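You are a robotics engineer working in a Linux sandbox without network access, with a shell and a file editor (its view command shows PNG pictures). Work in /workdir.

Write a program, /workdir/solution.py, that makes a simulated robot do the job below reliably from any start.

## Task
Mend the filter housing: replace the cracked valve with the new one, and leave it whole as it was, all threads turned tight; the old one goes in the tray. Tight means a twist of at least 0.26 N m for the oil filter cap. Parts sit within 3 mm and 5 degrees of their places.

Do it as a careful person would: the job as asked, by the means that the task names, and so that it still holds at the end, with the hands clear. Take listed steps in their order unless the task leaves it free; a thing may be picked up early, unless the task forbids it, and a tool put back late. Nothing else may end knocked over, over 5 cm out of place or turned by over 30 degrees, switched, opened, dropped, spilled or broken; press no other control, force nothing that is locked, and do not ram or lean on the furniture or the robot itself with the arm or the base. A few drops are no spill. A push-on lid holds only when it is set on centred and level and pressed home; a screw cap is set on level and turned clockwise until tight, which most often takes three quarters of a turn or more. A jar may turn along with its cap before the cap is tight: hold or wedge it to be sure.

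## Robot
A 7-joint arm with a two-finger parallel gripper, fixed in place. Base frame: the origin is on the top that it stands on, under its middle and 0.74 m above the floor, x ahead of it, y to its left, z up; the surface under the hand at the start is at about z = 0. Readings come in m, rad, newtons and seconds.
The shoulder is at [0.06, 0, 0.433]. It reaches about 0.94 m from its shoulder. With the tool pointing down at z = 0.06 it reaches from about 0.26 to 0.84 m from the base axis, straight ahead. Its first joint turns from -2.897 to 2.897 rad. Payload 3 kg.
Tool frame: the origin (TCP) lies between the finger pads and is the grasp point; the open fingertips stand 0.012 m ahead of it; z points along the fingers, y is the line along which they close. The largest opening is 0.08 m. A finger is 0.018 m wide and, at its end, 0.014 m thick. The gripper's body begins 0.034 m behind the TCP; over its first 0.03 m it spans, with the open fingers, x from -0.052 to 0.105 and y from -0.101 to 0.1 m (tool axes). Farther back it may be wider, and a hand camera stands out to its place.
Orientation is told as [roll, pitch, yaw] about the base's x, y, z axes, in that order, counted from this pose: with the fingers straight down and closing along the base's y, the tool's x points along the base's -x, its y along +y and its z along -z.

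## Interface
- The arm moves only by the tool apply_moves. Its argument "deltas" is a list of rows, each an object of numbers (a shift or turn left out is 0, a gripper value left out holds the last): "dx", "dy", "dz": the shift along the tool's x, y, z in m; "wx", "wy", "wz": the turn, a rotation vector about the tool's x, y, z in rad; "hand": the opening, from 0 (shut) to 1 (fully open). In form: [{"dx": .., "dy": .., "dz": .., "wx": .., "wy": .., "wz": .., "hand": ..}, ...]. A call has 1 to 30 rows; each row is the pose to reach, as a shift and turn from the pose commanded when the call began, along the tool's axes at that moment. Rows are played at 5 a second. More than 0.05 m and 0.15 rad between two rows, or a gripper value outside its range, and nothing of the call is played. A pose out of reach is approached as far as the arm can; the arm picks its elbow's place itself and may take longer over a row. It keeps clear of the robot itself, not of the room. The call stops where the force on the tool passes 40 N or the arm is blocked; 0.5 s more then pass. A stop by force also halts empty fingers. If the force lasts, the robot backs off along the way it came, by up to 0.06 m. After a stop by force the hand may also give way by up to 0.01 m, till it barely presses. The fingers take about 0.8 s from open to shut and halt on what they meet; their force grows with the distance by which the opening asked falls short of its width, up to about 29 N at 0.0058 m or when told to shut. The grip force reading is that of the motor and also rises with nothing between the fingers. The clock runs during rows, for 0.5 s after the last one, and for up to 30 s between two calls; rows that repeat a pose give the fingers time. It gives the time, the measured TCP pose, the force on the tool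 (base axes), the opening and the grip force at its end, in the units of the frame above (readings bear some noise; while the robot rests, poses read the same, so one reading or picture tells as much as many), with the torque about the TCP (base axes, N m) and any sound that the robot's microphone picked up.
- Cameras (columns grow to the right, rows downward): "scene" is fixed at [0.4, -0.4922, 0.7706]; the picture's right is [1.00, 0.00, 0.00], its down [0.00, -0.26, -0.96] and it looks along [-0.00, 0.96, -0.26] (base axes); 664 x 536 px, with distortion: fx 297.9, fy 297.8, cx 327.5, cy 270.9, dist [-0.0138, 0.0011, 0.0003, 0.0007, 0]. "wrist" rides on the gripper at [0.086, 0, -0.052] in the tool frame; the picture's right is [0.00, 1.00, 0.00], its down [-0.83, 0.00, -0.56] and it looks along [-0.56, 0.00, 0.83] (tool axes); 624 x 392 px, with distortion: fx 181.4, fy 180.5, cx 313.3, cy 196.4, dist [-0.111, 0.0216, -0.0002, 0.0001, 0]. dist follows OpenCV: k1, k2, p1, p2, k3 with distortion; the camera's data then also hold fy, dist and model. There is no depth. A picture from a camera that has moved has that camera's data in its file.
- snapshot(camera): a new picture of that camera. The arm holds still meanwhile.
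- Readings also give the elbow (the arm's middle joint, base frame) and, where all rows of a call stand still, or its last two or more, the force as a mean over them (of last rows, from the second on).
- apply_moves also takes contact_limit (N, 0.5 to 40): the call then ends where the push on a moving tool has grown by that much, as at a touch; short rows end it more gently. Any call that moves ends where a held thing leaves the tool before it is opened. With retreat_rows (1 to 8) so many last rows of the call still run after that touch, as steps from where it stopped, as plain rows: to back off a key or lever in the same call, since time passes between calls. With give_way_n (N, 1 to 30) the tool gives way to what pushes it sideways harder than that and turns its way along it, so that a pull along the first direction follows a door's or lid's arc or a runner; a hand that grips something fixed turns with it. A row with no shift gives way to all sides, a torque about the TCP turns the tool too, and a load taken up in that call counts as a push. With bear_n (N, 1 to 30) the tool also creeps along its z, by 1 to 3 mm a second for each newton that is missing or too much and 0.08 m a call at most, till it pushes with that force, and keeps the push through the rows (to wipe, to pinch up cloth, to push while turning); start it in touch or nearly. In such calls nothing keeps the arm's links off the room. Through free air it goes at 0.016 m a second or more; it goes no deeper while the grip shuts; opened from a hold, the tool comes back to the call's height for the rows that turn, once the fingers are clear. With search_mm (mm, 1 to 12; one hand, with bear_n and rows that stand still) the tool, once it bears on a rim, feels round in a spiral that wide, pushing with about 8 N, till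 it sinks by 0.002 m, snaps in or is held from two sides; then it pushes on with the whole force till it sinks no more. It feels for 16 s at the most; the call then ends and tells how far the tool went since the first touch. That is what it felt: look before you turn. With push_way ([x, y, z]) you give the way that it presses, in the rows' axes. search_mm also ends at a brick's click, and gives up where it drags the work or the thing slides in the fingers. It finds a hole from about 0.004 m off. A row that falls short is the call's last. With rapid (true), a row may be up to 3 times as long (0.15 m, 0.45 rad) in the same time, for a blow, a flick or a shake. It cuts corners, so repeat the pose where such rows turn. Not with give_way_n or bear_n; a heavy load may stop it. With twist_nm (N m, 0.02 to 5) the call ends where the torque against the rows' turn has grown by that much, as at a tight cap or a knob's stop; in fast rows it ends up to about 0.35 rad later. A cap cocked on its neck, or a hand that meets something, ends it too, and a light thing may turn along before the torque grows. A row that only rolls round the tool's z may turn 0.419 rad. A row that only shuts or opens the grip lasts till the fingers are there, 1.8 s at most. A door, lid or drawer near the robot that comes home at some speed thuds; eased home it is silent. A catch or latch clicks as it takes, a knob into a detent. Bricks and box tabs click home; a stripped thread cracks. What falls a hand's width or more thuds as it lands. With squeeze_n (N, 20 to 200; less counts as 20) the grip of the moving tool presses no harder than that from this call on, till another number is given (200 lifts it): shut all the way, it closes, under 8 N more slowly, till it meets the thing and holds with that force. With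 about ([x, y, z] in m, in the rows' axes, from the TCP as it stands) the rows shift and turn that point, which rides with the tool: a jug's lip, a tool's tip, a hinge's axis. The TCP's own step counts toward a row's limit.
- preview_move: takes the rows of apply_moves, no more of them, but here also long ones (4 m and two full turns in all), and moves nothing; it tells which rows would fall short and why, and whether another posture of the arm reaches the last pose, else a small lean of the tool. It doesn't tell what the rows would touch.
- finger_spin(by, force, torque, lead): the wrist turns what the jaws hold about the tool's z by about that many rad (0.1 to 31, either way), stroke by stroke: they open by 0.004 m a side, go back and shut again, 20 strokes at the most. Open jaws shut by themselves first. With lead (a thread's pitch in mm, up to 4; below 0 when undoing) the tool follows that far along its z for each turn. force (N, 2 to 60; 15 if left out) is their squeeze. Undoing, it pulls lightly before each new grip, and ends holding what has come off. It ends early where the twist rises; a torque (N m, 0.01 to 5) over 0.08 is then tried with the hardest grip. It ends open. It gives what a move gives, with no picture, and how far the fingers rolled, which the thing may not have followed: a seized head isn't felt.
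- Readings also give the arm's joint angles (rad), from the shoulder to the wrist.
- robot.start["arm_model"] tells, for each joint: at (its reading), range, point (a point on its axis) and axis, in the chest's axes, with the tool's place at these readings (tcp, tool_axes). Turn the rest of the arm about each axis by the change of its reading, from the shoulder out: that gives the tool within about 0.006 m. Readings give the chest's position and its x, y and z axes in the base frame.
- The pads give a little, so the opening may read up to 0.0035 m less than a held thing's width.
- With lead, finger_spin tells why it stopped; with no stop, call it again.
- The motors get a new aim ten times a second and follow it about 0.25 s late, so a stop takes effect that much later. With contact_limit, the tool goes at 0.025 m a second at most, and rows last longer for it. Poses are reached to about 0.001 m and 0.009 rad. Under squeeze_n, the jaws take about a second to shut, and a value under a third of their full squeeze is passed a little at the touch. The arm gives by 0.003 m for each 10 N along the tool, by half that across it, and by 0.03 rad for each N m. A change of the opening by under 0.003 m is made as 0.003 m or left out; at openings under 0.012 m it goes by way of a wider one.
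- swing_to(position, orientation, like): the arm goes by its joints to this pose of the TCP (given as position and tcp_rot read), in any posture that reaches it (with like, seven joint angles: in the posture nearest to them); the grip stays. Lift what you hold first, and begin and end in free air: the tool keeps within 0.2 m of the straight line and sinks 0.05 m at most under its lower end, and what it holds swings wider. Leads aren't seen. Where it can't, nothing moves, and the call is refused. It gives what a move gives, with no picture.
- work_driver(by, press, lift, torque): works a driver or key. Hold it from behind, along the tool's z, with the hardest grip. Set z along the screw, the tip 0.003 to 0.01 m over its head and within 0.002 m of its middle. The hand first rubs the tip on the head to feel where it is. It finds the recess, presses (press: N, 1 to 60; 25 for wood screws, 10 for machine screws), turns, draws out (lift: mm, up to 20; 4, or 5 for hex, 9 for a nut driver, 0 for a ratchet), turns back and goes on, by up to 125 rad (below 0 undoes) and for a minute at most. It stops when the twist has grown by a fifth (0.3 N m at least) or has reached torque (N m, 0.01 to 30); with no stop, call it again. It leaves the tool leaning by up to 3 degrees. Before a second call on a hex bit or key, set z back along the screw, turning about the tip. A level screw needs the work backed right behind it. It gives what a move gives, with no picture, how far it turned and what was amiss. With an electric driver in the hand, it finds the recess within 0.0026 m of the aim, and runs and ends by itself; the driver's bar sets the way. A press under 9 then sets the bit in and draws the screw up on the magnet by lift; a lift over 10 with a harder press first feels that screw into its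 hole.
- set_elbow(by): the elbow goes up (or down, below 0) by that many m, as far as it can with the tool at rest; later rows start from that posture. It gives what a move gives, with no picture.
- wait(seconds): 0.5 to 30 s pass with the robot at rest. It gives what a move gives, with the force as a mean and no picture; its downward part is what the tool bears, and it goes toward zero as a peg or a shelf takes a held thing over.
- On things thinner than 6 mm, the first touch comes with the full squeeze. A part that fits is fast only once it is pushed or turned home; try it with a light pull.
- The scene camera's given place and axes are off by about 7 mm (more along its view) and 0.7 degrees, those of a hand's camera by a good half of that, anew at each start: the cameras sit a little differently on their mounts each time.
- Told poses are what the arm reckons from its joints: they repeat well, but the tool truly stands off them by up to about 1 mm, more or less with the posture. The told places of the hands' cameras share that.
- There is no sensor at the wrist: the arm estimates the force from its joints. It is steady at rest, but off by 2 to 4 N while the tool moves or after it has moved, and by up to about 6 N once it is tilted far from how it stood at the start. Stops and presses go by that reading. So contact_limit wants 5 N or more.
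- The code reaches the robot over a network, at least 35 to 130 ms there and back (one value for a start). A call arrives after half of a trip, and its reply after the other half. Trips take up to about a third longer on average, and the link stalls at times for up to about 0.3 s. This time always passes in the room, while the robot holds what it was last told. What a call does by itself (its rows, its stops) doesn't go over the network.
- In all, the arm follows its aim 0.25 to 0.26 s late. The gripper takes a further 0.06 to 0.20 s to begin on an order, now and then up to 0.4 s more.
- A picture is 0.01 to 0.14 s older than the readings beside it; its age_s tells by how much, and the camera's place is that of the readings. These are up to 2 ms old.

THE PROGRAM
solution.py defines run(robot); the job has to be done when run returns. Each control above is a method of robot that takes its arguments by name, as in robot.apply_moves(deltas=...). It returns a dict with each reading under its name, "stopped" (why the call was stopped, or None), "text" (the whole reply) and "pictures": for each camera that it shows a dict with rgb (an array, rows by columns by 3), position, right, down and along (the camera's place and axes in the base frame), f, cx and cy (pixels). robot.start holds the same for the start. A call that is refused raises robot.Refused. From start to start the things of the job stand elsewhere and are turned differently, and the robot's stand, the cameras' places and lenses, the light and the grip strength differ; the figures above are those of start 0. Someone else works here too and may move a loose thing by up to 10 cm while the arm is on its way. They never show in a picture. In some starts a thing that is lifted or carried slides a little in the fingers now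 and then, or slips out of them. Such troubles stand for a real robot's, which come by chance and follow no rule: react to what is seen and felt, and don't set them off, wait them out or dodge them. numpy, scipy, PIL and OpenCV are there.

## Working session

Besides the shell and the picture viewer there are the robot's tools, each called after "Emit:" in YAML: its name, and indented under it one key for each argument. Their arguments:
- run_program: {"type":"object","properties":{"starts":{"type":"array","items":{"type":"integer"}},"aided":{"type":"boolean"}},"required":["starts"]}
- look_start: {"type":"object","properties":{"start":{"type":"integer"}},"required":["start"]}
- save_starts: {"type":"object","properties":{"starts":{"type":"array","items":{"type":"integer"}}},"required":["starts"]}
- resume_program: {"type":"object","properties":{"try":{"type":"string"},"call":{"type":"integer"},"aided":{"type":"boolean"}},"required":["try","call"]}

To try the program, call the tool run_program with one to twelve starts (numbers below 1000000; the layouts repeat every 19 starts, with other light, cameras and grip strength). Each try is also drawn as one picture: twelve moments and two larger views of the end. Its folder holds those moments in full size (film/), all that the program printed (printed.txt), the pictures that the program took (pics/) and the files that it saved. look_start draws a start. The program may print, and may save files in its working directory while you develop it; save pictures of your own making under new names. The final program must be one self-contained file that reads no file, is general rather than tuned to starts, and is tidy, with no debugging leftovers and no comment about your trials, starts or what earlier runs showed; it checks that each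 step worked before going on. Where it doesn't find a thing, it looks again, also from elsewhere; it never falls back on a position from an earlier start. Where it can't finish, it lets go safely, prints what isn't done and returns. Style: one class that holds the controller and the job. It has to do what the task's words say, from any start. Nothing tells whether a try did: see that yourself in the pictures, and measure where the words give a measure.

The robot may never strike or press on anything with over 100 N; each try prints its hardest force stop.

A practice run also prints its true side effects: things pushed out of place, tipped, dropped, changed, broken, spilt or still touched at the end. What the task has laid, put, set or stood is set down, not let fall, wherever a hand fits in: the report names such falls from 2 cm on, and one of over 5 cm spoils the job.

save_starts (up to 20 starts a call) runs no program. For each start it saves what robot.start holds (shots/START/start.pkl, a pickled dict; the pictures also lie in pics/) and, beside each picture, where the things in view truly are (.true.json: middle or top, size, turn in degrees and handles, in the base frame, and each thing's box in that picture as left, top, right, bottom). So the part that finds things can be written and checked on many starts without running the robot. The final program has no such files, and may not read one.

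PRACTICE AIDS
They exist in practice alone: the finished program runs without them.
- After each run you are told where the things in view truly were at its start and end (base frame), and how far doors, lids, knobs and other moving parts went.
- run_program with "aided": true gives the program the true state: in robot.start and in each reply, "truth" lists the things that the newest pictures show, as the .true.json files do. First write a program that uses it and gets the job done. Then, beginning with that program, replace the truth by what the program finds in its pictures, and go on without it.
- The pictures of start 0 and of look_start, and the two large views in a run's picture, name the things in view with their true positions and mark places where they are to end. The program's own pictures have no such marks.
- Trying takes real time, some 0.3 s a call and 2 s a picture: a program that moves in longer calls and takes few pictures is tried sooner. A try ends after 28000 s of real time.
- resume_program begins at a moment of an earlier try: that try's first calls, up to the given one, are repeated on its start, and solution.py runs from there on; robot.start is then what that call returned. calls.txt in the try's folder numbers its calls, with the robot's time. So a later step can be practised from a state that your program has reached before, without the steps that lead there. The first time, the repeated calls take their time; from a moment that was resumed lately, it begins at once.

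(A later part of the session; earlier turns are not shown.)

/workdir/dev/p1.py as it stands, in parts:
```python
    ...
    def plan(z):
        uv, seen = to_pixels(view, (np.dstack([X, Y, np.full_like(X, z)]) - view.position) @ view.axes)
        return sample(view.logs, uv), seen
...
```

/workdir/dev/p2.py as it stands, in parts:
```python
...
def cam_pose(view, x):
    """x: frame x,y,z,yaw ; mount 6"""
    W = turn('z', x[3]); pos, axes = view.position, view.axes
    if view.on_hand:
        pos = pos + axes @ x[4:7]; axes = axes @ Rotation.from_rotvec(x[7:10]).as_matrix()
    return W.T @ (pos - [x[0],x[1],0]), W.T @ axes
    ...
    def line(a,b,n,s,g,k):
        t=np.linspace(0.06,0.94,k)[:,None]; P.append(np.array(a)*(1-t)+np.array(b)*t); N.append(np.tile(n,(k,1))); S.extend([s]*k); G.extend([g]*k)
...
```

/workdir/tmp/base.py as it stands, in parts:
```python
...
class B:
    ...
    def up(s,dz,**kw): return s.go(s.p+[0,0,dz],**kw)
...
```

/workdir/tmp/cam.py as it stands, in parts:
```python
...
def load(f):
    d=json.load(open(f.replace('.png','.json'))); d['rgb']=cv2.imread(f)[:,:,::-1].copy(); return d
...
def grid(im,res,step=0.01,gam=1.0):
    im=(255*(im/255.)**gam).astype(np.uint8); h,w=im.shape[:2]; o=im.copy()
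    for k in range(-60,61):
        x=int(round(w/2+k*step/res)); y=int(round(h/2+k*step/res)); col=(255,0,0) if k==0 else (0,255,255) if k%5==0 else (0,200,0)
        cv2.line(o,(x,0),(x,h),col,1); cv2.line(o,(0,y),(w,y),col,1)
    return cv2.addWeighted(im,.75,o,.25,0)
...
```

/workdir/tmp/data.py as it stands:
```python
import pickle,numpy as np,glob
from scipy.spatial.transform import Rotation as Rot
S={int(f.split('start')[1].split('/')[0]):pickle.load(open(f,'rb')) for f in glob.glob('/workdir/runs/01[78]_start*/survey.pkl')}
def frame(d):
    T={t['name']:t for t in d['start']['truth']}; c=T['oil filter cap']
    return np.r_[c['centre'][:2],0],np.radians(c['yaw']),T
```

View /workdir/tmp/s.png

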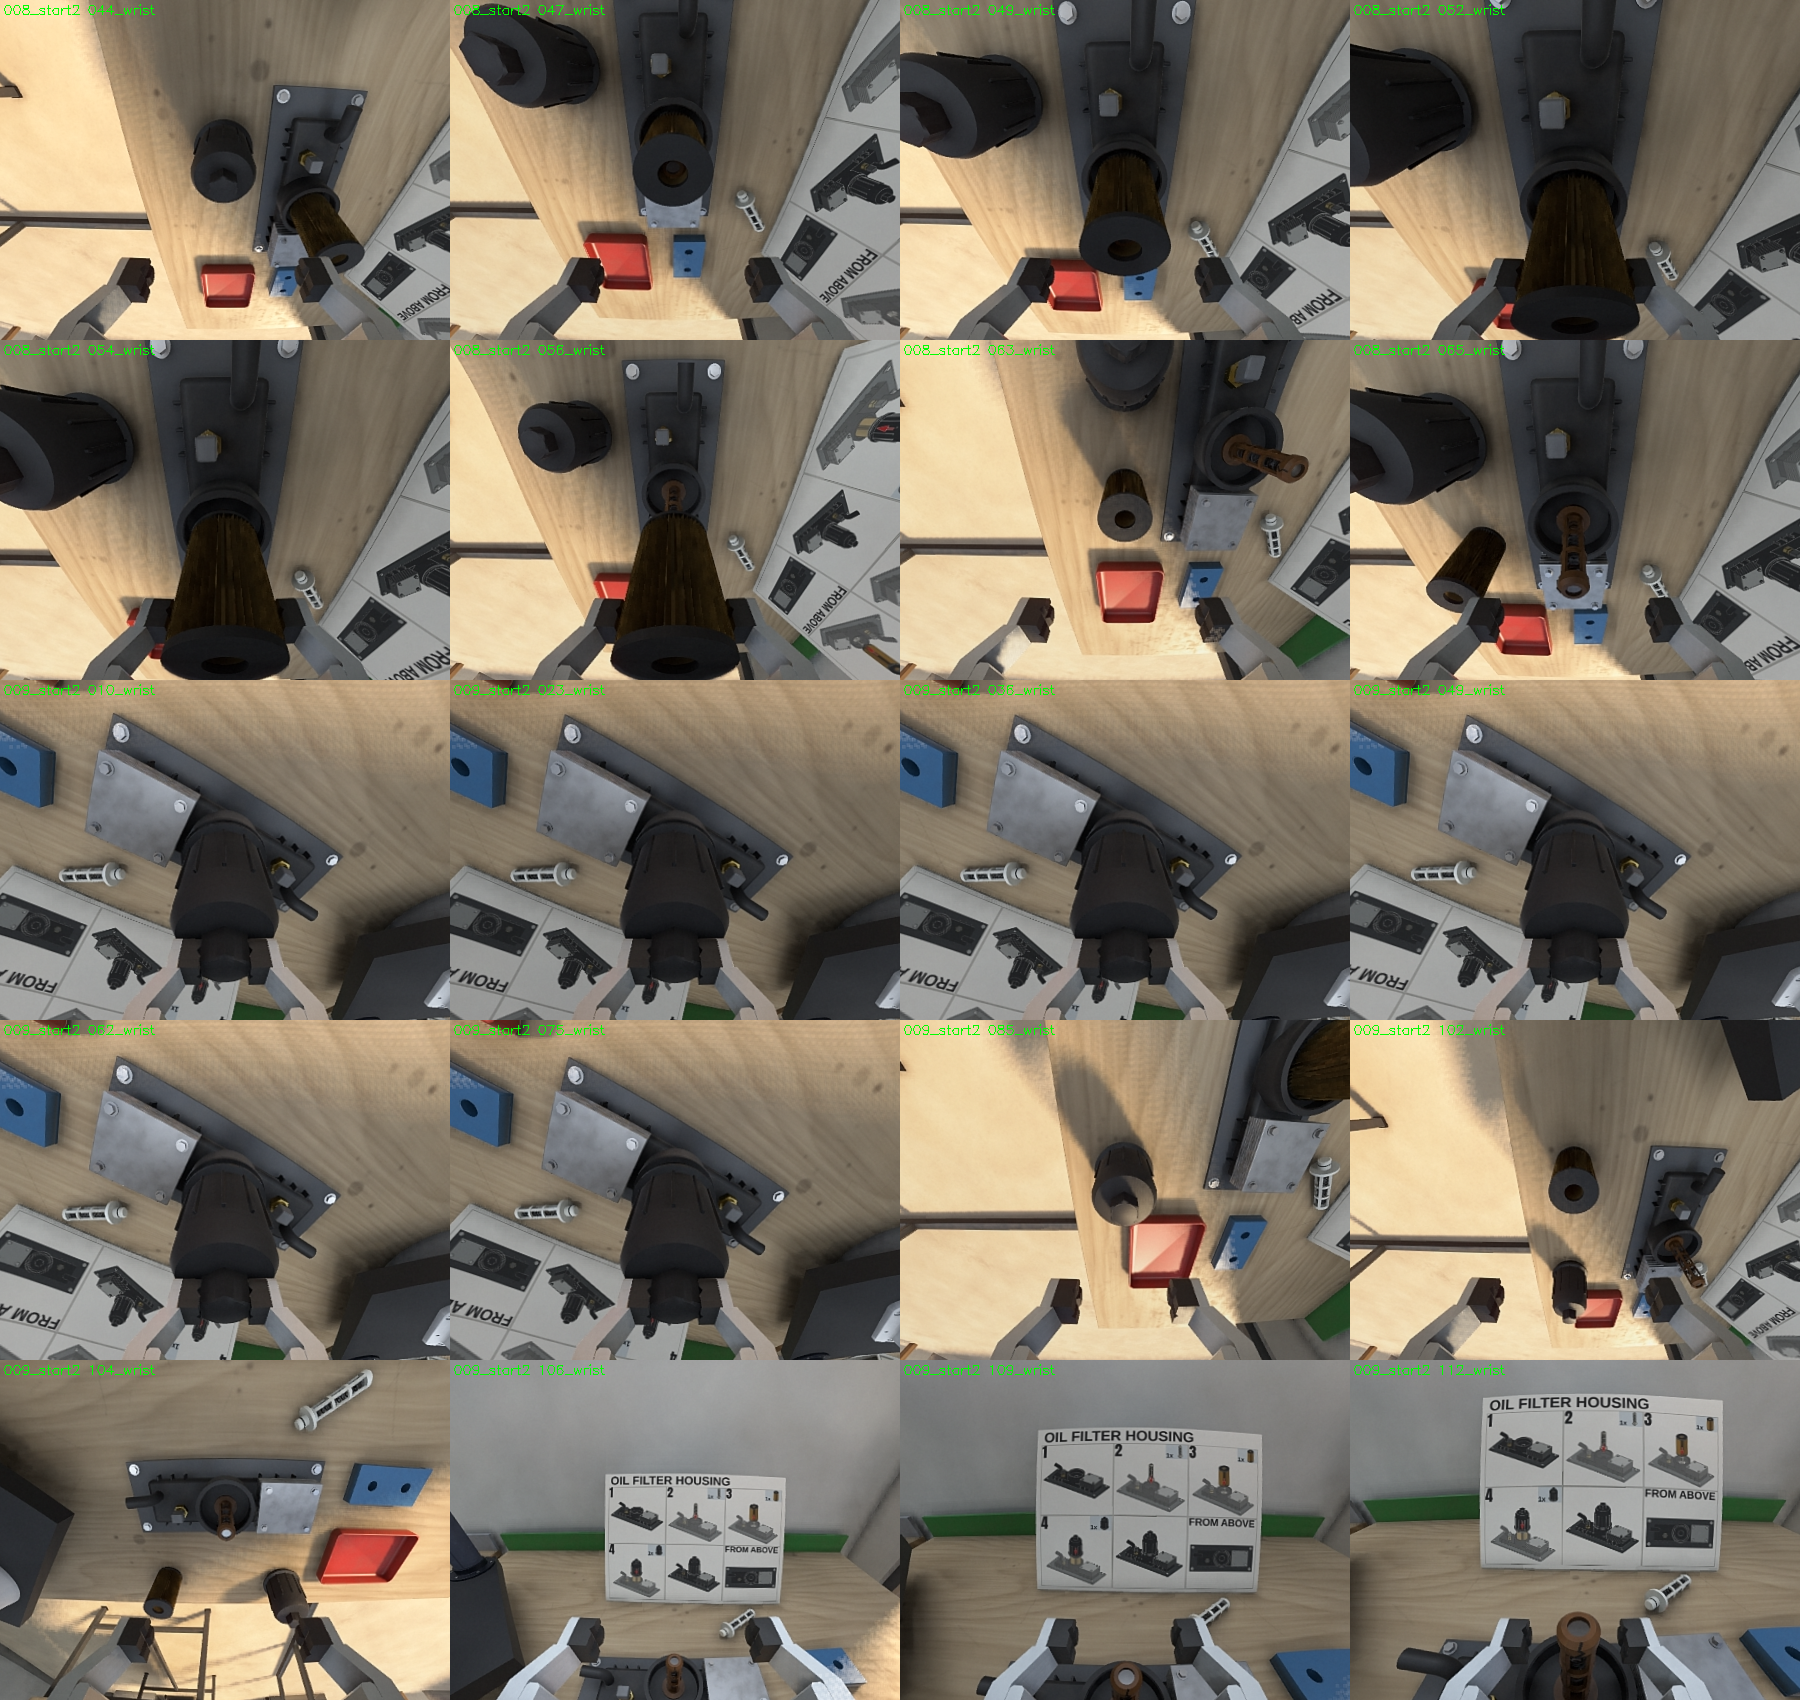

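```bash
cd /workdir; cat > dev/geo.py <<'E'
"""Replace the cracked valve of an oil filter housing.

Places are told in the housing's frame: the origin lies on the table under the cap's axis,
x runs along the mounting plate toward the oil cooler and z points up.  A part's own frame
has its origin in the middle of its lower end and z along its axis.
"""
from itertools import product
from types import SimpleNamespace

import cv2
import numpy as np
from scipy.optimize import least_squares
from scipy.spatial import ConvexHull
from scipy.spatial.transform import Rotation


# ---------------------------------------------------------------- geometry

def shift(x=0.0, y=0.0, z=0.0):
    pose = np.eye(4)
    pose[:3, 3] = x, y, z
    return pose


def twist(vector):
    pose = np.eye(4)
    pose[:3, :3] = Rotation.from_rotvec(vector).as_matrix()
    return pose


def turn(axis, degrees):
    return twist(np.eye(3)['xyz'.index(axis)] * np.radians(degrees))


def nudge(change):
    """The pose for a shift and a rotation vector, given as six numbers."""
    return shift(*change[:3]) @ twist(change[3:6])


def moved(pose, points):
    return np.asarray(points) @ pose[:3, :3].T + pose[:3, 3]


def unit(vectors):
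    return vectors / (np.linalg.norm(vectors, axis=-1, keepdims=True) + 1e-12)


def solid(corners):
    corners = np.array(corners, float)
    return SimpleNamespace(corners=corners, planes=np.unique(ConvexHull(corners).equations.round(7), axis=0))


def box(xs, ys, zs):
    return solid(list(product(xs, ys, zs)))


def rod(low, high, radius, top_radius=None, sides=20):
    angles = np.arange(sides) * 2 * np.pi / sides
    return solid([(r * np.cos(a), r * np.sin(a), z)
                  for z, r in ((low, radius), (high, top_radius or radius)) for a in angles])


def placed(solids, pose):
    back = np.linalg.inv(pose)
    return [SimpleNamespace(corners=moved(pose, s.corners), planes=s.planes @ back) for s in solids]


def distance(points, solids):
    """How far each point is from the nearest solid, at the least; below zero inside one."""
    nearest = np.full(points.shape[:-1], np.inf)
    for s in solids:
        nearest = np.minimum(nearest, (points @ s.planes[:, :3].T + s.planes[:, 3]).max(-1))
    return nearest


def blocked(eye, points, solids, margin=0.0):
    """Whether the line from the eye to each point passes through a solid."""
    hit = np.zeros(points.shape[:-1], bool)
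    for s in solids:
        room = margin - s.planes[:, :3] @ eye - s.planes[:, 3]
        rate = (points - eye) @ s.planes[:, :3].T
        crossing = room / np.where(np.abs(rate) < 1e-9, 1e-9, rate)
        enter = np.where(rate <= -1e-9, crossing, 0).max(-1, initial=0)
        leave = np.where(rate > -1e-9, crossing, 1).min(-1, initial=1)
        hit |= enter < leave
    return hit


# ---------------------------------------------------------------- pictures

def read_picture(picture, on_hand):
    pose = shift(*picture['position'])
    pose[:3, :3] = np.column_stack([picture[axis] for axis in ('right', 'down', 'along')])
    return SimpleNamespace(rgb=np.asarray(picture['rgb'], np.float32), told=pose, pose=pose, on_hand=on_hand,
                           focal=np.array([picture['f'], picture.get('fy', picture['f'])]),
                           centre=np.array([picture['cx'], picture['cy']]),
                           dist=np.array(picture.get('dist', np.zeros(5)), float))


def project(view, points, camera=None):
    """The pixels of points, and which of them lie in the picture and clear of the hand."""
    local = moved(np.linalg.inv(view.pose if camera is None else camera), points)
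    x, y = np.moveaxis(local[..., :2] / np.maximum(local[..., 2:], 1e-3), -1, 0)
    r2 = x * x + y * y
    k1, k2, p1, p2, k3 = view.dist
    gain = 1 + r2 * (k1 + r2 * (k2 + r2 * k3))
    pixels = np.stack([x * gain + 2 * p1 * x * y + p2 * (r2 + 2 * x * x),
                       y * gain + 2 * p2 * x * y + p1 * (r2 + 2 * y * y)], -1) * view.focal + view.centre
    inside = ((pixels > 2) & (pixels < np.array(view.rgb.shape[1::-1]) - 3)).all(-1)
    return pixels, inside & (local[..., 2] > 0.01) & (r2 < 5) & ((y < 0.22) | (not view.on_hand))


def sample(image, pixels):
    return cv2.remap(image, np.clip(pixels, -9, 9999).astype(np.float32), None, cv2.INTER_LINEAR,
                     borderMode=cv2.BORDER_REPLICATE)


def ramp(values, zero, one):
    return np.clip((values - zero) / (one - zero), 0, 1)


def looks(view, grid, height, screens=()):
    """A plan view at one height: how red, blue, pale, white and dark it is, compared with the table."""
    points = grid + [0, 0, height]
    pixels, seen = project(view, points)
    seen[seen] = ~blocked(view.pose[:3, 3], points[seen], screens, 0.002)
    red, green, blue = np.moveaxis(np.log(sample(view.rgb, pixels) + 8), -1, 0)
    maps = {'dark': red, 'red': red - green, 'warm': red - blue}
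    usual = seen & (maps['red'] < 0.45)
    if usual.sum() < 100:
        return {name: np.full(seen.shape, np.nan) for name in ('red', 'blue', 'pale', 'white', 'dark')}
    wood = usual & (maps['warm'] >= np.percentile(maps['warm'][usual], 50))
    level, hue, warm = (maps[name] - np.percentile(maps[name][wood], 30) for name in ('dark', 'red', 'warm'))
    pale = ramp(warm, -0.1, -0.28)
    found = {'red': ramp(hue, 0.15, 0.4), 'blue': ramp(warm, -0.7, -1.0), 'pale': pale,
             'white': pale * ramp(level, -0.5, -0.15) * ramp(warm, -1.0, -0.7), 'dark': ramp(level, -0.3, -0.7)}
    return {name: np.where(seen, value, np.nan) for name, value in found.items()}


def plan_grid(centre, half, step):
    x, y = np.meshgrid(np.arange(-half, half, step) + centre[0], np.arange(-half, half, step) + centre[1])
    return np.dstack([x, y, 0 * x])


def match(views, grid, pattern, yaws, screens=()):
    """Slide a pattern over the plan view; gives the best score and its yaw at each place.

    A pattern is a list of (look, height, weight, region), the region as a test on x and y.
    """
    step = grid[0, 1, 0] - grid[0, 0, 0]
    plans = {height: [looks(view, grid, height, screens) for view in views] for height in {t[1] for t in pattern}}
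    maps = []
    for look, height, weight, _ in pattern:
        stack = np.array([plan[look] for plan in plans[height]])
        count = np.isfinite(stack).sum(0)
        maps.append(np.float32(np.where(count > 0, np.nansum(stack, 0) / np.maximum(count, 1), 0.25)))
    x, y = np.meshgrid(*[np.arange(-round(0.24 / step), round(0.24 / step) + 1) * step] * 2)
    best, best_yaw = np.full(grid.shape[:2], -np.inf), np.zeros(grid.shape[:2])
    for yaw in yaws:
        c, s = np.cos(np.radians(yaw)), np.sin(np.radians(yaw))
        score = 0
        for image, (_, _, weight, region) in zip(maps, pattern):
            mask = region(c * x + s * y, c * y - s * x)
            cut = int(min(np.minimum(index, len(x) - 1 - index).min() for index in np.nonzero(mask)))
            mask = mask[cut:len(x) - cut, cut:len(x) - cut]
            score = score + weight * cv2.filter2D(image, -1, np.float32(mask / mask.sum()), borderType=cv2.BORDER_REPLICATE)
        best_yaw[score > best] = yaw
        best = np.maximum(best, score)
    return best, best_yaw


def peaks(grid, scores, yaws, count, apart):
    scores, found = scores.copy(), []
    for _ in range(count):
        at = np.unravel_index(scores.argmax(), scores.shape)
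        found.append((scores[at], shift(*grid[at]) @ turn('z', yaws[at])))
        scores[np.linalg.norm(grid - grid[at], axis=-1) < apart] = -np.inf
    return found


def band(half_x, half_y, inner, outer, centre=(0.0, 0.0)):
    """The region that lies between two distances outside a rectangle."""
    def region(x, y):
        out = np.maximum(np.abs(x - centre[0]) - half_x, np.abs(y - centre[1]) - half_y)
        return (out >= inner) & (out < outer)
    return region


def ring(inner, outer):
    return lambda x, y: (np.hypot(x, y) >= inner) & (np.hypot(x, y) < outer)


def find_edges(view, solids, pose, tone, reach, screens=()):
    """Look for a thing's outline within reach (pixels) of where its pose puts it.

    Gives the outline's points in the thing's frame, the pixels found for them, the outline's
    normals in the picture, and how many points were looked for.
    """
    camera = np.linalg.inv(pose) @ view.pose
    eye, points, tangents, middles = camera[:3, 3], [], [], []
    for s in solids:
        local = moved(np.linalg.inv(camera), s.corners)
        flat = local[:, :2] / np.maximum(local[:, 2:], 0.005)
        loop = cv2.convexHull(np.float32(flat), returnPoints=False).ravel()
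        for a, b in zip(loop, np.roll(loop, 1)):
            count = int(np.clip(np.linalg.norm(flat[a] - flat[b]) * view.focal[0] / 5, 1, 30))
            for share in (np.arange(count) + 0.5) / count:
                points.append(s.corners[a] + share * (s.corners[b] - s.corners[a]))
                tangents.append(unit(s.corners[b] - s.corners[a]))
                middles.append(s.corners.mean(0))
    points = np.array(points)
    pixels, wanted = project(view, points, camera)
    wanted &= ~blocked(eye, eye + 3 * (points - eye), solids, -0.0003)
    wanted &= ~blocked(view.pose[:3, 3], moved(pose, points), screens, 0.002)
    along = unit(project(view, points + 1e-4 * np.array(tangents), camera)[0] - pixels)
    normals = along[:, ::-1] * [1, -1]
    inward = project(view, points + 0.01 * (middles - points), camera)[0] - pixels
    normals *= -np.sign((normals * inward).sum(1, keepdims=True))
    offsets = np.arange(-reach - 2, reach + 2.01, 0.25)
    image = view.rgb @ np.float32(np.abs(tone))
    profile = np.mean([sample(image, pixels[:, None] + offsets[:, None] * normals[:, None] + side * along[:, None])
                       for side in (-1, 0, 1)], 0)
    fall = (profile[:, :-8] - profile[:, 8:]) * np.sign(sum(tone))
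    rows, top = np.arange(len(points))[:, None], fall[:, 4:-4].argmax(1)[:, None] + 4
    window = top + np.arange(-4, 5)
    weights = np.maximum(fall[rows, window] - 0.6 * fall[rows, top], 0) + 1e-9
    offset = (weights * offsets[4:-4][window]).sum(1) / weights.sum(1)
    found = wanted & (fall[rows, top] > 0.12 * (profile[rows, top + 4] + 20)).ravel()
    return points[found], (pixels + offset[:, None] * normals)[found], normals[found], wanted.sum()


def fit_outlines(views, bodies, model, spread, reaches, screens=()):
    """Adjust numbers, from zero and within about their spread, till the outlines meet the pictures' edges.

    bodies lists (solids, tone); model(numbers, view) gives their pose and the camera's.
    Gives the numbers and the share of the outlines that was matched.
    """
    numbers = np.zeros(len(spread))
    for reach in reaches:
        edges, sought = [], 0
        for view, (solids, tone) in product(views, bodies):
            pose, camera = model(numbers, view)
            *found, count = find_edges(SimpleNamespace(**{**vars(view), 'pose': camera}), solids, pose, tone, reach, screens)
            edges.append((view, *found))
            sought += count

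        def misses(values):
            rows = []
            for view, points, pixels, normals in edges:
                pose, camera = model(values * spread, view)
                rows.append(((project(view, moved(pose, points), camera)[0] - pixels) * normals).sum(1))
            return np.concatenate(rows)

        def cost(values):
            miss, scale = misses(values), 0.2 * reach
            return np.r_[np.sign(miss) * np.sqrt(np.log1p((miss / scale) ** 2)) * scale, 0.7 * values]

        numbers = least_squares(cost, numbers / spread, max_nfev=12).x * spread
    return numbers, (np.abs(misses(numbers / spread)) < 1.2).sum() / max(sought, 30)


# ---------------------------------------------------------------- the things

PLATE = box((-0.1505, 0.1505), (-0.0602, 0.0602), (0, 0.0063))
COOLER_TOP = box((0.0462, 0.1282), (-0.0369, 0.0369), (0.0570, 0.0573))
COOLER = box((0.046, 0.128), (-0.037, 0.037), (0, 0.058))
PIPE = box((-0.143, -0.09), (0.004, 0.02), (0, 0.066))
HOUSING = [PLATE, COOLER, PIPE, rod(0, 0.06, 0.039, sides=12), box((-0.116, 0.05), (-0.04, 0.04), (0, 0.026)),
           box((-0.079, -0.061), (-0.021, -0.003), (0, 0.06))]
HOUSING_PATTERN = [('dark', 0.004, 1.5, lambda x, y: band(0.15, 0.06, -1, 0)(x, y) & ((x < 0.04) | (np.abs(y) > 0.04))),
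                   ('dark', 0.004, -1.5, band(0.15, 0.06, 0.005, 0.03)),
                   ('dark', 0.058, -0.5, band(0.033, 0.03, -1, 0, (0.088, 0))),
                   ('pale', 0.058, 0.5, band(0.033, 0.03, -1, 0, (0.088, 0))),
                   ('dark', 0.12, 1, ring(0, 0.035))]


def valve_pattern(look):
    def body(x, y, more):
        return (band(0.05, 0.008, -1, more)(x, y) | band(0.003, 0.016, -1, more, (-0.034, 0))(x, y))
    return [(look, 0.013, 1, lambda x, y: body(x, y, 0)),
            (look, 0.013, 0.5, band(0.004, 0.015, -1, 0, (-0.034, 0))),
            (look, 0.013, -1.5, lambda x, y: body(x, y, 0.012) & ~body(x, y, 0.003))]


def standing_pattern(radius, height):
    return [term for level in (0.01, height / 2, height - 0.005)
            for term in (('dark', level, 0.5, ring(0, radius - 0.002)), ('dark', level, -0.5, ring(radius + 0.002, radius + 0.012)))]


VALVE = [rod(0, 0.014, 0.007), rod(0.014, 0.018, 0.016), rod(0.018, 0.1, 0.0085)]
CAP = [rod(0, 0.012, 0.039), rod(0.012, 0.1, 0.036, 0.034), rod(0.1, 0.116, 0.013)]
ELEMENT = [rod(0, 0.092, 0.027)]
TRAY_PATTERN = [('red', 0.02, 1, band(0.085, 0.06, -1, 0)), ('red', 0.02, -1, band(0.085, 0.06, 0.003, 0.015))]
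HOLDER_PATTERN = [('blue', 0.018, 1, band(0.06, 0.03, -1, 0)), ('blue', 0.018, -1, band(0.06, 0.03, 0.003, 0.015))]
LEAFLET_PATTERN = [('white', 0.0, 1, band(0.21, 0.01, -1, 0, (0, 0.01))), ('pale', 0.0, -1, band(0.21, 0.01, -1, 0, (0, -0.012))),
                   ('pale', 0.0, 0.5, band(0.21, 0.04, -1, 0, (0, 0.04))),
                   ('pale', 0.0, -0.3, lambda x, y: band(0.235, 0.01, -1, 0, (0, 0.01))(x, y) & (np.abs(x) > 0.213))]
LEAFLET = [solid([(x, y, z) for x in (-0.21, 0.21) for y, z in ((0, 0), (0.193, 0), (0.0965, 0.265))])]
E
cat > dev/t5.py <<'E'
import sys,pickle,time; sys.path[:0]=['dev','tmp']
from geo import *
from data import S,frame
np.set_printoptions(precision=1,suppress=True,linewidth=200)
CAL={}
def yawof(p): return np.degrees(np.arctan2(p[1,0],p[0,0]))
for k in range(38):
    s=pickle.load(open(f'shots/{k}/start.pkl','rb')); c,yaw,_=frame(S[k%19]); F=shift(*c)@turn('z',np.degrees(yaw)); t=time.time()
    g=plan_grid(s['position'],0.6,0.006); sc,y=match([read_picture(s['pictures']['scene'],False)],g,HOUSING_PATTERN,range(0,360,6)); f=peaks(g,sc,y,2,0.12); e=np.linalg.inv(F)@f[0][1]
    out='%d scene %.2f/%.2f err %3.0f %3.0f'%(k,f[0][0],f[1][0],1000*np.linalg.norm(e[:2,3]),yawof(e))
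    if k<19:
        V=[read_picture(l['pic'],True) for l in S[k]['log']]
        g=plan_grid(c+[.02,.013,0],0.3,0.004); sc,y=match(V[:1],g,HOUSING_PATTERN,np.arange(1.3,360,4)); f=peaks(g,sc,y,2,0.12); e=np.linalg.inv(F)@f[0][1]
        out+=' wrist %.2f/%.2f err %3.0f %3.0f'%(f[0][0],f[1][0],1000*np.linalg.norm(e[:2,3]),yawof(e))
        F0=f[0][1]
        def model(n,v): return np.eye(4),np.linalg.inv(F0@shift(n[0],n[1])@twist([0,0,n[2]]))@v.told@nudge(n[3:])
        scr=placed(CAP,shift(z=0.048))+[PIPE,box((0.046,0.128),(-0.037,0.037),(0,0.0545))]
        n,q=fit_outlines(V,[([PLATE],(-.34,-.33,-.33)),([COOLER_TOP],(.33,.33,.34))],model,np.array([.01,.01,.05,.005,.005,.007,.008,.008,.008]),(14,10,7,5,4,3,2),scr)
        F1=F0@shift(n[0],n[1])@twist([0,0,n[2]]); e=np.linalg.inv(F)@F1; CAL[k]=(F1,nudge(n[3:]))
        out+=f' fit {q:.2f} {e[:2,3]*1000} {yawof(e):.2f} {n[3:6]*1000} {np.degrees(n[6:])}'
    print(out,round(time.time()-t,1))
pickle.dump(CAL,open('dev/cal.pkl','wb'))
E
python3 dev/t5.py
```

```text
0 scene 2.12/1.97 err 282 -135 wrist 2.40/1.56 err   6  -4 fit 0.83 [0.7 0.5] 0.02 [ 0.4 -1.1 -8.5] [-0.8  0.6 -0.4] 5.2
1 scene 2.47/1.89 err  10  -3 wrist 2.61/1.55 err   9   0 fit 0.88 [0.6 0.1] 0.03 [ 5.2 -0.5 -6.4] [-0.1  0.5 -0.4] 3.2
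2 scene 2.60/1.92 err   4  -3 wrist 2.61/1.49 err   5   0 fit 0.89 [ 0.4 -0.1] 0.01 [-0.3 -2.4  3.2] [-0.5 -0.   0.2] 3.4
3 scene 2.39/1.74 err   8   3 wrist 2.59/1.38 err   6   2 fit 0.87 [ 0.4 -0.2] -0.07 [  1.7   1.3 -10.1] [ 0.  -0.1  0.1] 5.0
4 scene 2.34/2.08 err  42  -3 wrist 2.56/1.55 err   5   0 fit 0.87 [-1. -0.] -0.02 [-3.9 -1.  -2.5] [-0.3  0.1  0.3] 6.4
5 scene 2.54/1.62 err  15  -3 wrist 2.48/1.35 err   4   0 fit 0.88 [-0.3 -0.3] 0.09 [ 0.2  1.  -5.7] [0.1 0.2 0.1] 4.3
6 scene 2.35/2.08 err   4   3 wrist 2.34/1.59 err  12  -4 fit 0.77 [ 0.2 -0.3] -0.07 [-6.3  2.8  5.1] [-0.3  0.   0.1] 3.2
7 scene 2.54/1.53 err   8  -3 wrist 2.37/1.61 err   6  -4 fit 0.87 [-0.4 -0.1] 0.08 [ 3.2 -1.5 -3.5] [-0.2  0.1  0.3] 3.4
8 scene 2.16/1.75 err   4  -3 wrist 2.34/1.47 err   9  -4 fit 0.90 [-0.5  0.4] 0.07 [ 0.1 -0.6  1.2] [-0.5 -0.4 -0.3] 5.2
9 scene 2.59/2.18 err  22   3 wrist 2.37/1.67 err   1   0 fit 0.92 [ 1.2 -0.2] -0.15 [ 3.2 -0.1 -2.5] [-0.4 -0.2  0.5] 4.5
10 scene 2.10/1.79 err  10  -3 wrist 2.51/1.58 err   9   0 fit 0.87 [-0. -0.] 0.23 [2.7 2.5 7.1] [-0.5  0.2  0.4] 4.7
11 scene 1.97/1.88 err   4  -3 wrist 2.44/1.63 err   4  -4 fit 0.81 [0.3 0.5] 0.03 [-0.2  1.6 -3.6] [-0.   0.   0.3] 4.3
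12 scene 2.46/2.18 err   5  -0 wrist 2.50/1.56 err   8  -1 fit 0.90 [ 0.6 -0.2] 0.03 [  5.2   6.4 -12.6] [-0.6  0.2  0.1] 3.5
13 scene 2.38/1.86 err  22  -3 wrist 2.52/1.49 err   5  -2 fit 0.89 [-0.   0.2] 0.11 [  0.6   0.8 -12.5] [-0.7 -0.2 -0.1] 6.1
14 scene 1.97/1.82 err  14  -3 wrist 2.37/1.57 err   4  -4 fit 0.85 [-0.1  0.5] 0.09 [-0.6  0.4  3.1] [0.2 0.2 0.4] 2.8
15 scene 2.07/1.77 err  16  -3 wrist 2.49/1.46 err   4  -4 fit 0.89 [-0.1 -0.5] -0.16 [-3.2 -1.4 -0.4] [-0.3  0.3  0.3] 6.3
16 scene 2.24/1.75 err  21  -3 wrist 2.39/1.55 err   9  -4 fit 0.84 [1.2 0.4] -0.02 [-2.1 -0.5 -7.9] [-0.1  0.1  0.1] 5.5
17 scene 2.32/2.04 err   3  -3 wrist 2.36/1.54 err   1  -4 fit 0.84 [-0.2 -0.5] 0.14 [ 4.6  3.2 -2.6] [-0.4 -0.1 -0.1] 5.5
18 scene 1.98/1.89 err   5  -3 wrist 2.53/1.59 err   4   0 fit 0.87 [-0.6 -0.4] 0.03 [-0.  -3.2  3.2] [ 0.1  0.2 -0.3] 3.2
19 scene 2.08/1.94 err  20  -3 0.8
20 scene 2.03/1.92 err   4  -3 1.6
21 scene 1.89/1.80 err 507 -141 1.5
22 scene 2.18/2.15 err 658  45 1.1
23 scene 2.13/2.05 err 359 -135 0.6
24 scene 2.58/2.06 err  22  -3 0.6
25 scene 2.28/1.82 err   7  -3 1.4
26 scene 2.51/1.99 err   6  -3 1.0
27 scene 2.10/1.51 err  22  -3 1.2
28 scene 2.50/1.74 err  10  -3 1.5
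29 scene 2.11/2.05 err 528 -69 1.5
30 scene 2.21/2.05 err   5   3 1.1
31 scene 2.07/2.00 err 601 132 1.3
32 scene 2.60/2.05 err   6   3 1.5
33 scene 2.15/1.76 err   9  -3 0.9
34 scene 2.55/2.18 err  21  -3 1.3
35 scene 2.54/2.15 err   7  -3 0.8
36 scene 2.32/1.67 err   8  -3 1.2
37 scene 2.19/2.07 err  17   3 1.2
```

```bash
cd /workdir; python3 - <<'E'
s=open('dev/geo.py').read()
a=s.index('def looks('); b=s.index('def plan_grid')
s=s[:a]+'''def looks(view, grid, height, screens=()):
    """A plan view at one height: how red, blue, pale, white and dark it is, compared with the table."""
    points = grid + [0, 0, height]
    pixels, seen = project(view, points)
    seen[seen] = ~blocked(view.pose[:3, 3], points[seen], screens, 0.002)
    red, green, blue = np.moveaxis(np.log(sample(view.rgb, pixels) + 8), -1, 0)
    usual = seen & (red - green < 0.45)
    if usual.sum() < 100:
        return dict.fromkeys(('red', 'blue', 'pale', 'white', 'dark'), np.full(seen.shape, np.nan))
    wood = usual & (red - blue >= np.median((red - blue)[usual]))
    level, hue, warmth = (values - np.percentile(values[wood], 30) for values in (red, red - green, red - blue))
    tiles = max(round(len(grid) * (grid[0, 1, 0] - grid[0, 0, 0]) / 0.02), 2)
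    around = cv2.resize(np.uint8(255 * ramp(np.where(seen, level, 0), -3, 2)), (tiles, tiles), interpolation=cv2.INTER_AREA)
    around = cv2.resize(cv2.medianBlur(around, 21), seen.shape) / 51 - 3
    pale = ramp(warmth, -0.1, -0.28)
    found = {'red': ramp(hue, 0.15, 0.4), 'blue': ramp(warmth, -0.7, -1.0), 'pale': pale,
             'white': pale * ramp(level, -0.5, -0.15) * ramp(warmth, -1.0, -0.7),
             'dark': ramp(level - around, -0.2, -0.6) * ramp(warmth, -1.0, -0.7)}
    return {name: np.where(seen, value, np.nan) for name, value in found.items()}


'''+s[b:]
open('dev/geo.py','w').write(s)
E
cat > dev/t6.py <<'E'
import sys,pickle,time; sys.path[:0]=['dev','tmp']
from geo import *
from data import S,frame
def yawof(p): return np.degrees(np.arctan2(p[1,0],p[0,0]))
out=[]
for k in range(38):
    s=pickle.load(open(f'shots/{k}/start.pkl','rb')); c,yaw,_=frame(S[k%19]); F=shift(*c)@turn('z',np.degrees(yaw)); t=time.time()
    g=plan_grid(s['position'],0.6,0.006); v=read_picture(s['pictures']['scene'],False); sc,y=match([v],g,HOUSING_PATTERN,range(0,360,6))
    o=f'{k:2d}'
    for bonus in (0,0.3):
        L=looks(v,g,0.02); b=sum(np.minimum(cv2.boxFilter(np.nan_to_num(L[n]),-1,(133,133),normalize=False)*.006**2/a,1) for n,a in (('red',0.01),('blue',0.004)))
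        f=peaks(g,sc+bonus*b,y,2,0.12); e=np.linalg.inv(F)@f[0][1]
        o+=' %.2f/%.2f e %3.0f %4.0f'%(f[0][0],f[1][0],1000*np.linalg.norm(e[:2,3]),yawof(e))
    out.append(o)
for a,b in zip(out[:19],out[19:]): print(a,'|',b)
E
python3 dev/t6.py
```

```text
 0 2.08/2.03 e 282 -135 2.63/2.40 e  25   -3 | 19 2.21/1.84 e  20   -3 2.81/2.14 e  20   -3
 1 2.60/1.90 e  10   -3 3.20/1.95 e  10   -3 | 20 2.46/1.92 e   4   -3 2.81/1.93 e   4   -3
 2 2.59/1.95 e   4   -3 3.19/2.14 e   4   -3 | 21 2.36/1.72 e  10    3 2.67/1.76 e  10    3
 3 2.62/1.74 e   8    3 3.22/1.95 e   8    3 | 22 2.43/2.22 e   7    3 3.03/2.22 e   7    3
 4 2.36/2.05 e  42   -3 2.88/2.05 e  42   -3 | 23 2.30/2.12 e   4   -3 2.90/2.17 e   4   -3
 5 2.53/1.80 e  15   -3 3.13/2.19 e  15   -3 | 24 2.59/2.07 e  22   -3 3.19/2.28 e  22   -3
 6 2.57/2.09 e   4    3 2.88/2.21 e   4    3 | 25 2.42/1.83 e   7   -3 2.72/1.83 e   7   -3
 7 2.60/1.64 e   8   -3 3.20/2.18 e   8   -3 | 26 2.56/2.16 e   6   -3 3.16/2.18 e   6   -3
 8 2.19/1.75 e   4   -3 2.77/2.06 e   4   -3 | 27 2.23/1.59 e  21   -3 2.77/2.13 e  21   -3
 9 2.62/2.22 e  22    3 3.22/2.22 e  22    3 | 28 2.50/1.74 e  10   -3 3.10/2.34 e  10   -3
10 2.17/1.82 e  10   -3 2.72/2.09 e  10   -3 | 29 2.31/2.09 e   9    3 2.85/2.09 e   9    3
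11 2.13/1.92 e  10   -3 2.73/2.12 e  10   -3 | 30 2.49/2.02 e   5    3 2.80/2.02 e   5    3
12 2.60/2.20 e   8   -0 3.17/2.20 e   8   -0 | 31 2.41/2.07 e  13   -0 2.82/2.07 e  13   -0
13 2.43/1.90 e  22   -3 3.03/2.01 e  22   -3 | 32 2.59/2.16 e   6    3 3.19/2.20 e   6    3
14 2.49/1.98 e  14   -3 3.09/1.98 e  14   -3 | 33 2.63/1.90 e   9   -3 3.13/2.09 e   9   -3
15 2.13/1.77 e  16   -3 2.71/1.99 e  16   -3 | 34 2.62/2.18 e  21   -3 3.22/2.30 e  21   -3
16 2.28/1.75 e  21   -3 2.86/2.21 e  21   -3 | 35 2.61/2.16 e   7   -3 3.21/2.36 e   7   -3
17 2.44/2.07 e   3   -3 3.04/2.07 e   3   -3 | 36 2.57/1.69 e   8   -3 2.92/1.69 e   8   -3
18 2.13/1.89 e   5   -3 2.73/2.17 e   5   -3 | 37 2.50/1.75 e  11   -3 2.83/1.76 e  11   -3
```

```bash
cd /workdir; cat > dev/t7.py <<'E'
import sys,pickle,time; sys.path[:0]=['dev','tmp']
from geo import *
from data import S,frame
np.set_printoptions(precision=2,suppress=True,linewidth=200)
CAL=pickle.load(open('dev/cal.pkl','rb'))
def views(k):
    V=[read_picture(l['pic'],True) for l in S[k]['log']]
    for v in V: v.pose=np.linalg.inv(CAL[k][0])@v.told@CAL[k][1]
    return V
if __name__=='__main__':
  for k in range(19):
    v=views(k)[4]; o=[]
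    def val(x,y,z,r=0.012):
        g=plan_grid((x,y),r,0.002)+[0,0,z]; l=np.median(np.log(sample(v.rgb,project(v,g)[0])+8).reshape(-1,3),0); return np.array([l[0],l[0]-l[1],l[0]-l[2]])
    w=val(-0.05,0.08,0)
    print(k,'wood',w,'wood2',val(0.0,-0.12,0)-w,'holder',val(.26,.03,.02)-w,'tray',val(.28,-.11,0.004)-w,'plate',val(0.03,.05,.006,.005)-w,'blk',val(.09,0,.057)-w)
  ims=[]
  for k in (0,1,6,12,3,13):
    V=views(k); row=[]
    for v in (V[1],V[3]):
        g=plan_grid((0,0),0.35,0.002)+[0,0,0.1]; gb=g.copy(); P=moved(np.linalg.inv(CAL[k][0]),g); px,ok=project(v,P); im=np.uint8(255*(sample(v.rgb,px)/255)**.5)*ok[...,None]
        im=np.ascontiguousarray(im[::-1,:,::-1]); 
        for t in range(-3,4): cv2.line(im,(175+50*t,0),(175+50*t,350),(0,255,0),1); cv2.line(im,(0,175+50*t),(350,175+50*t),(0,255,0),1)
        row.append(im)
    ims.append(np.vstack(row))
  cv2.imwrite('tmp/s.png',np.hstack(ims))
E
python3 dev/t7.py
```

```text
0 wood [5.29 0.12 0.35] wood2 [-0.09 -0.02 -0.04] holder [-0.89 -0.49 -0.98] tray [-0.17  0.67  0.47] plate [-0.57 -0.11 -0.31] blk [ 0.07 -0.13 -0.34]
1 wood [5.05 0.12 0.33] wood2 [0.36 0.01 0.  ] holder [-0.51 -0.48 -0.95] tray [0.31 0.69 0.5 ] plate [-0.73 -0.12 -0.32] blk [ 0.26 -0.12 -0.31]
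2 wood [4.83 0.09 0.24] wood2 [0.22 0.03 0.04] holder [-0.64 -0.44 -0.9 ] tray [0.59 0.93 0.89] plate [-0.67 -0.12 -0.33] blk [ 0.17 -0.12 -0.31]
3 wood [4.95 0.14 0.33] wood2 [ 0.21 -0.02 -0.05] holder [-0.68 -0.46 -0.92] tray [0.07 0.63 0.45] plate [-0.72 -0.11 -0.33] blk [ 0.23 -0.13 -0.34]
4 wood [5.14 0.1  0.25] wood2 [ 0.07  0.   -0.02] holder [-0.76 -0.47 -0.93] tray [0.29 0.84 0.74] plate [-0.68 -0.12 -0.33] blk [ 0.13 -0.12 -0.32]
5 wood [4.79 0.06 0.18] wood2 [ 0.16 -0.01 -0.03] holder [-0.55 -0.47 -0.96] tray [0.13 0.59 0.36] plate [-0.65 -0.12 -0.32] blk [ 0.3  -0.11 -0.3 ]
6 wood [5.16 0.11 0.31] wood2 [-0.08 -0.01 -0.02] holder [-0.91 -0.48 -0.95] tray [-0.11  0.75  0.61] plate [-0.65 -0.12 -0.33] blk [ 0.03 -0.13 -0.34]
7 wood [5.15 0.01 0.13] wood2 [ 0.05 -0.01 -0.03] holder [-0.8  -0.48 -0.95] tray [-0.06  0.68  0.51] plate [-0.57 -0.13 -0.34] blk [ 0.19 -0.12 -0.32]
8 wood [4.98 0.1  0.21] wood2 [0.23 0.   0.02] holder [-0.57 -0.45 -0.88] tray [0.19 0.7  0.58] plate [-0.48 -0.12 -0.3 ] blk [ 0.32 -0.11 -0.28]
9 wood [5.01 0.08 0.25] wood2 [ 0.07 -0.01 -0.04] holder [-0.76 -0.48 -0.96] tray [-0.03  0.67  0.48] plate [-0.58 -0.12 -0.31] blk [ 0.24 -0.12 -0.33]
10 wood [5.16 0.1  0.3 ] wood2 [ 0.03 -0.01 -0.04] holder [-0.77 -0.45 -0.92] tray [-0.07  0.66  0.47] plate [-0.58 -0.12 -0.32] blk [ 0.15 -0.13 -0.34]
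11 wood [5.09 0.14 0.36] wood2 [ 0.02 -0.01 -0.03] holder [-0.77 -0.47 -0.94] tray [-0.08  0.67  0.48] plate [-0.56 -0.11 -0.31] blk [ 0.2  -0.13 -0.34]
12 wood [5.16 0.04 0.23] wood2 [ 0.08 -0.   -0.02] holder [-0.66 -0.43 -0.9 ] tray [0.04 0.64 0.44] plate [-0.6  -0.12 -0.32] blk [ 0.16 -0.12 -0.33]
13 wood [4.77 0.07 0.18] wood2 [ 0.14 -0.   -0.02] holder [-0.63 -0.47 -0.93] tray [0.39 0.8  0.67] plate [-0.67 -0.12 -0.31] blk [ 0.25 -0.12 -0.31]
14 wood [5.19 0.14 0.37] wood2 [ 0.02 -0.02 -0.05] holder [-0.82 -0.5  -1.  ] tray [-0.07  0.71  0.51] plate [-0.56 -0.11 -0.31] blk [ 0.19 -0.12 -0.34]
15 wood [4.74 0.1  0.24] wood2 [ 0.24 -0.   -0.01] holder [-0.58 -0.44 -0.89] tray [0.13 0.65 0.47] plate [-0.64 -0.12 -0.31] blk [ 0.23 -0.12 -0.3 ]
16 wood [5.15 0.11 0.32] wood2 [-0.05 -0.01 -0.04] holder [-0.91 -0.49 -0.98] tray [0.05 0.8  0.64] plate [-0.58 -0.1  -0.31] blk [ 0.09 -0.13 -0.34]
17 wood [5.08 0.08 0.24] wood2 [-0.01 -0.01 -0.04] holder [-0.81 -0.48 -0.96] tray [-0.08  0.67  0.48] plate [-0.61 -0.12 -0.32] blk [ 0.13 -0.12 -0.33]
18 wood [5.05 0.08 0.2 ] wood2 [ 0.16 -0.02 -0.03] holder [-0.83 -0.5  -0.97] tray [0.05 0.71 0.57] plate [-0.76 -0.11 -0.32] blk [ 0.18 -0.14 -0.34]
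```

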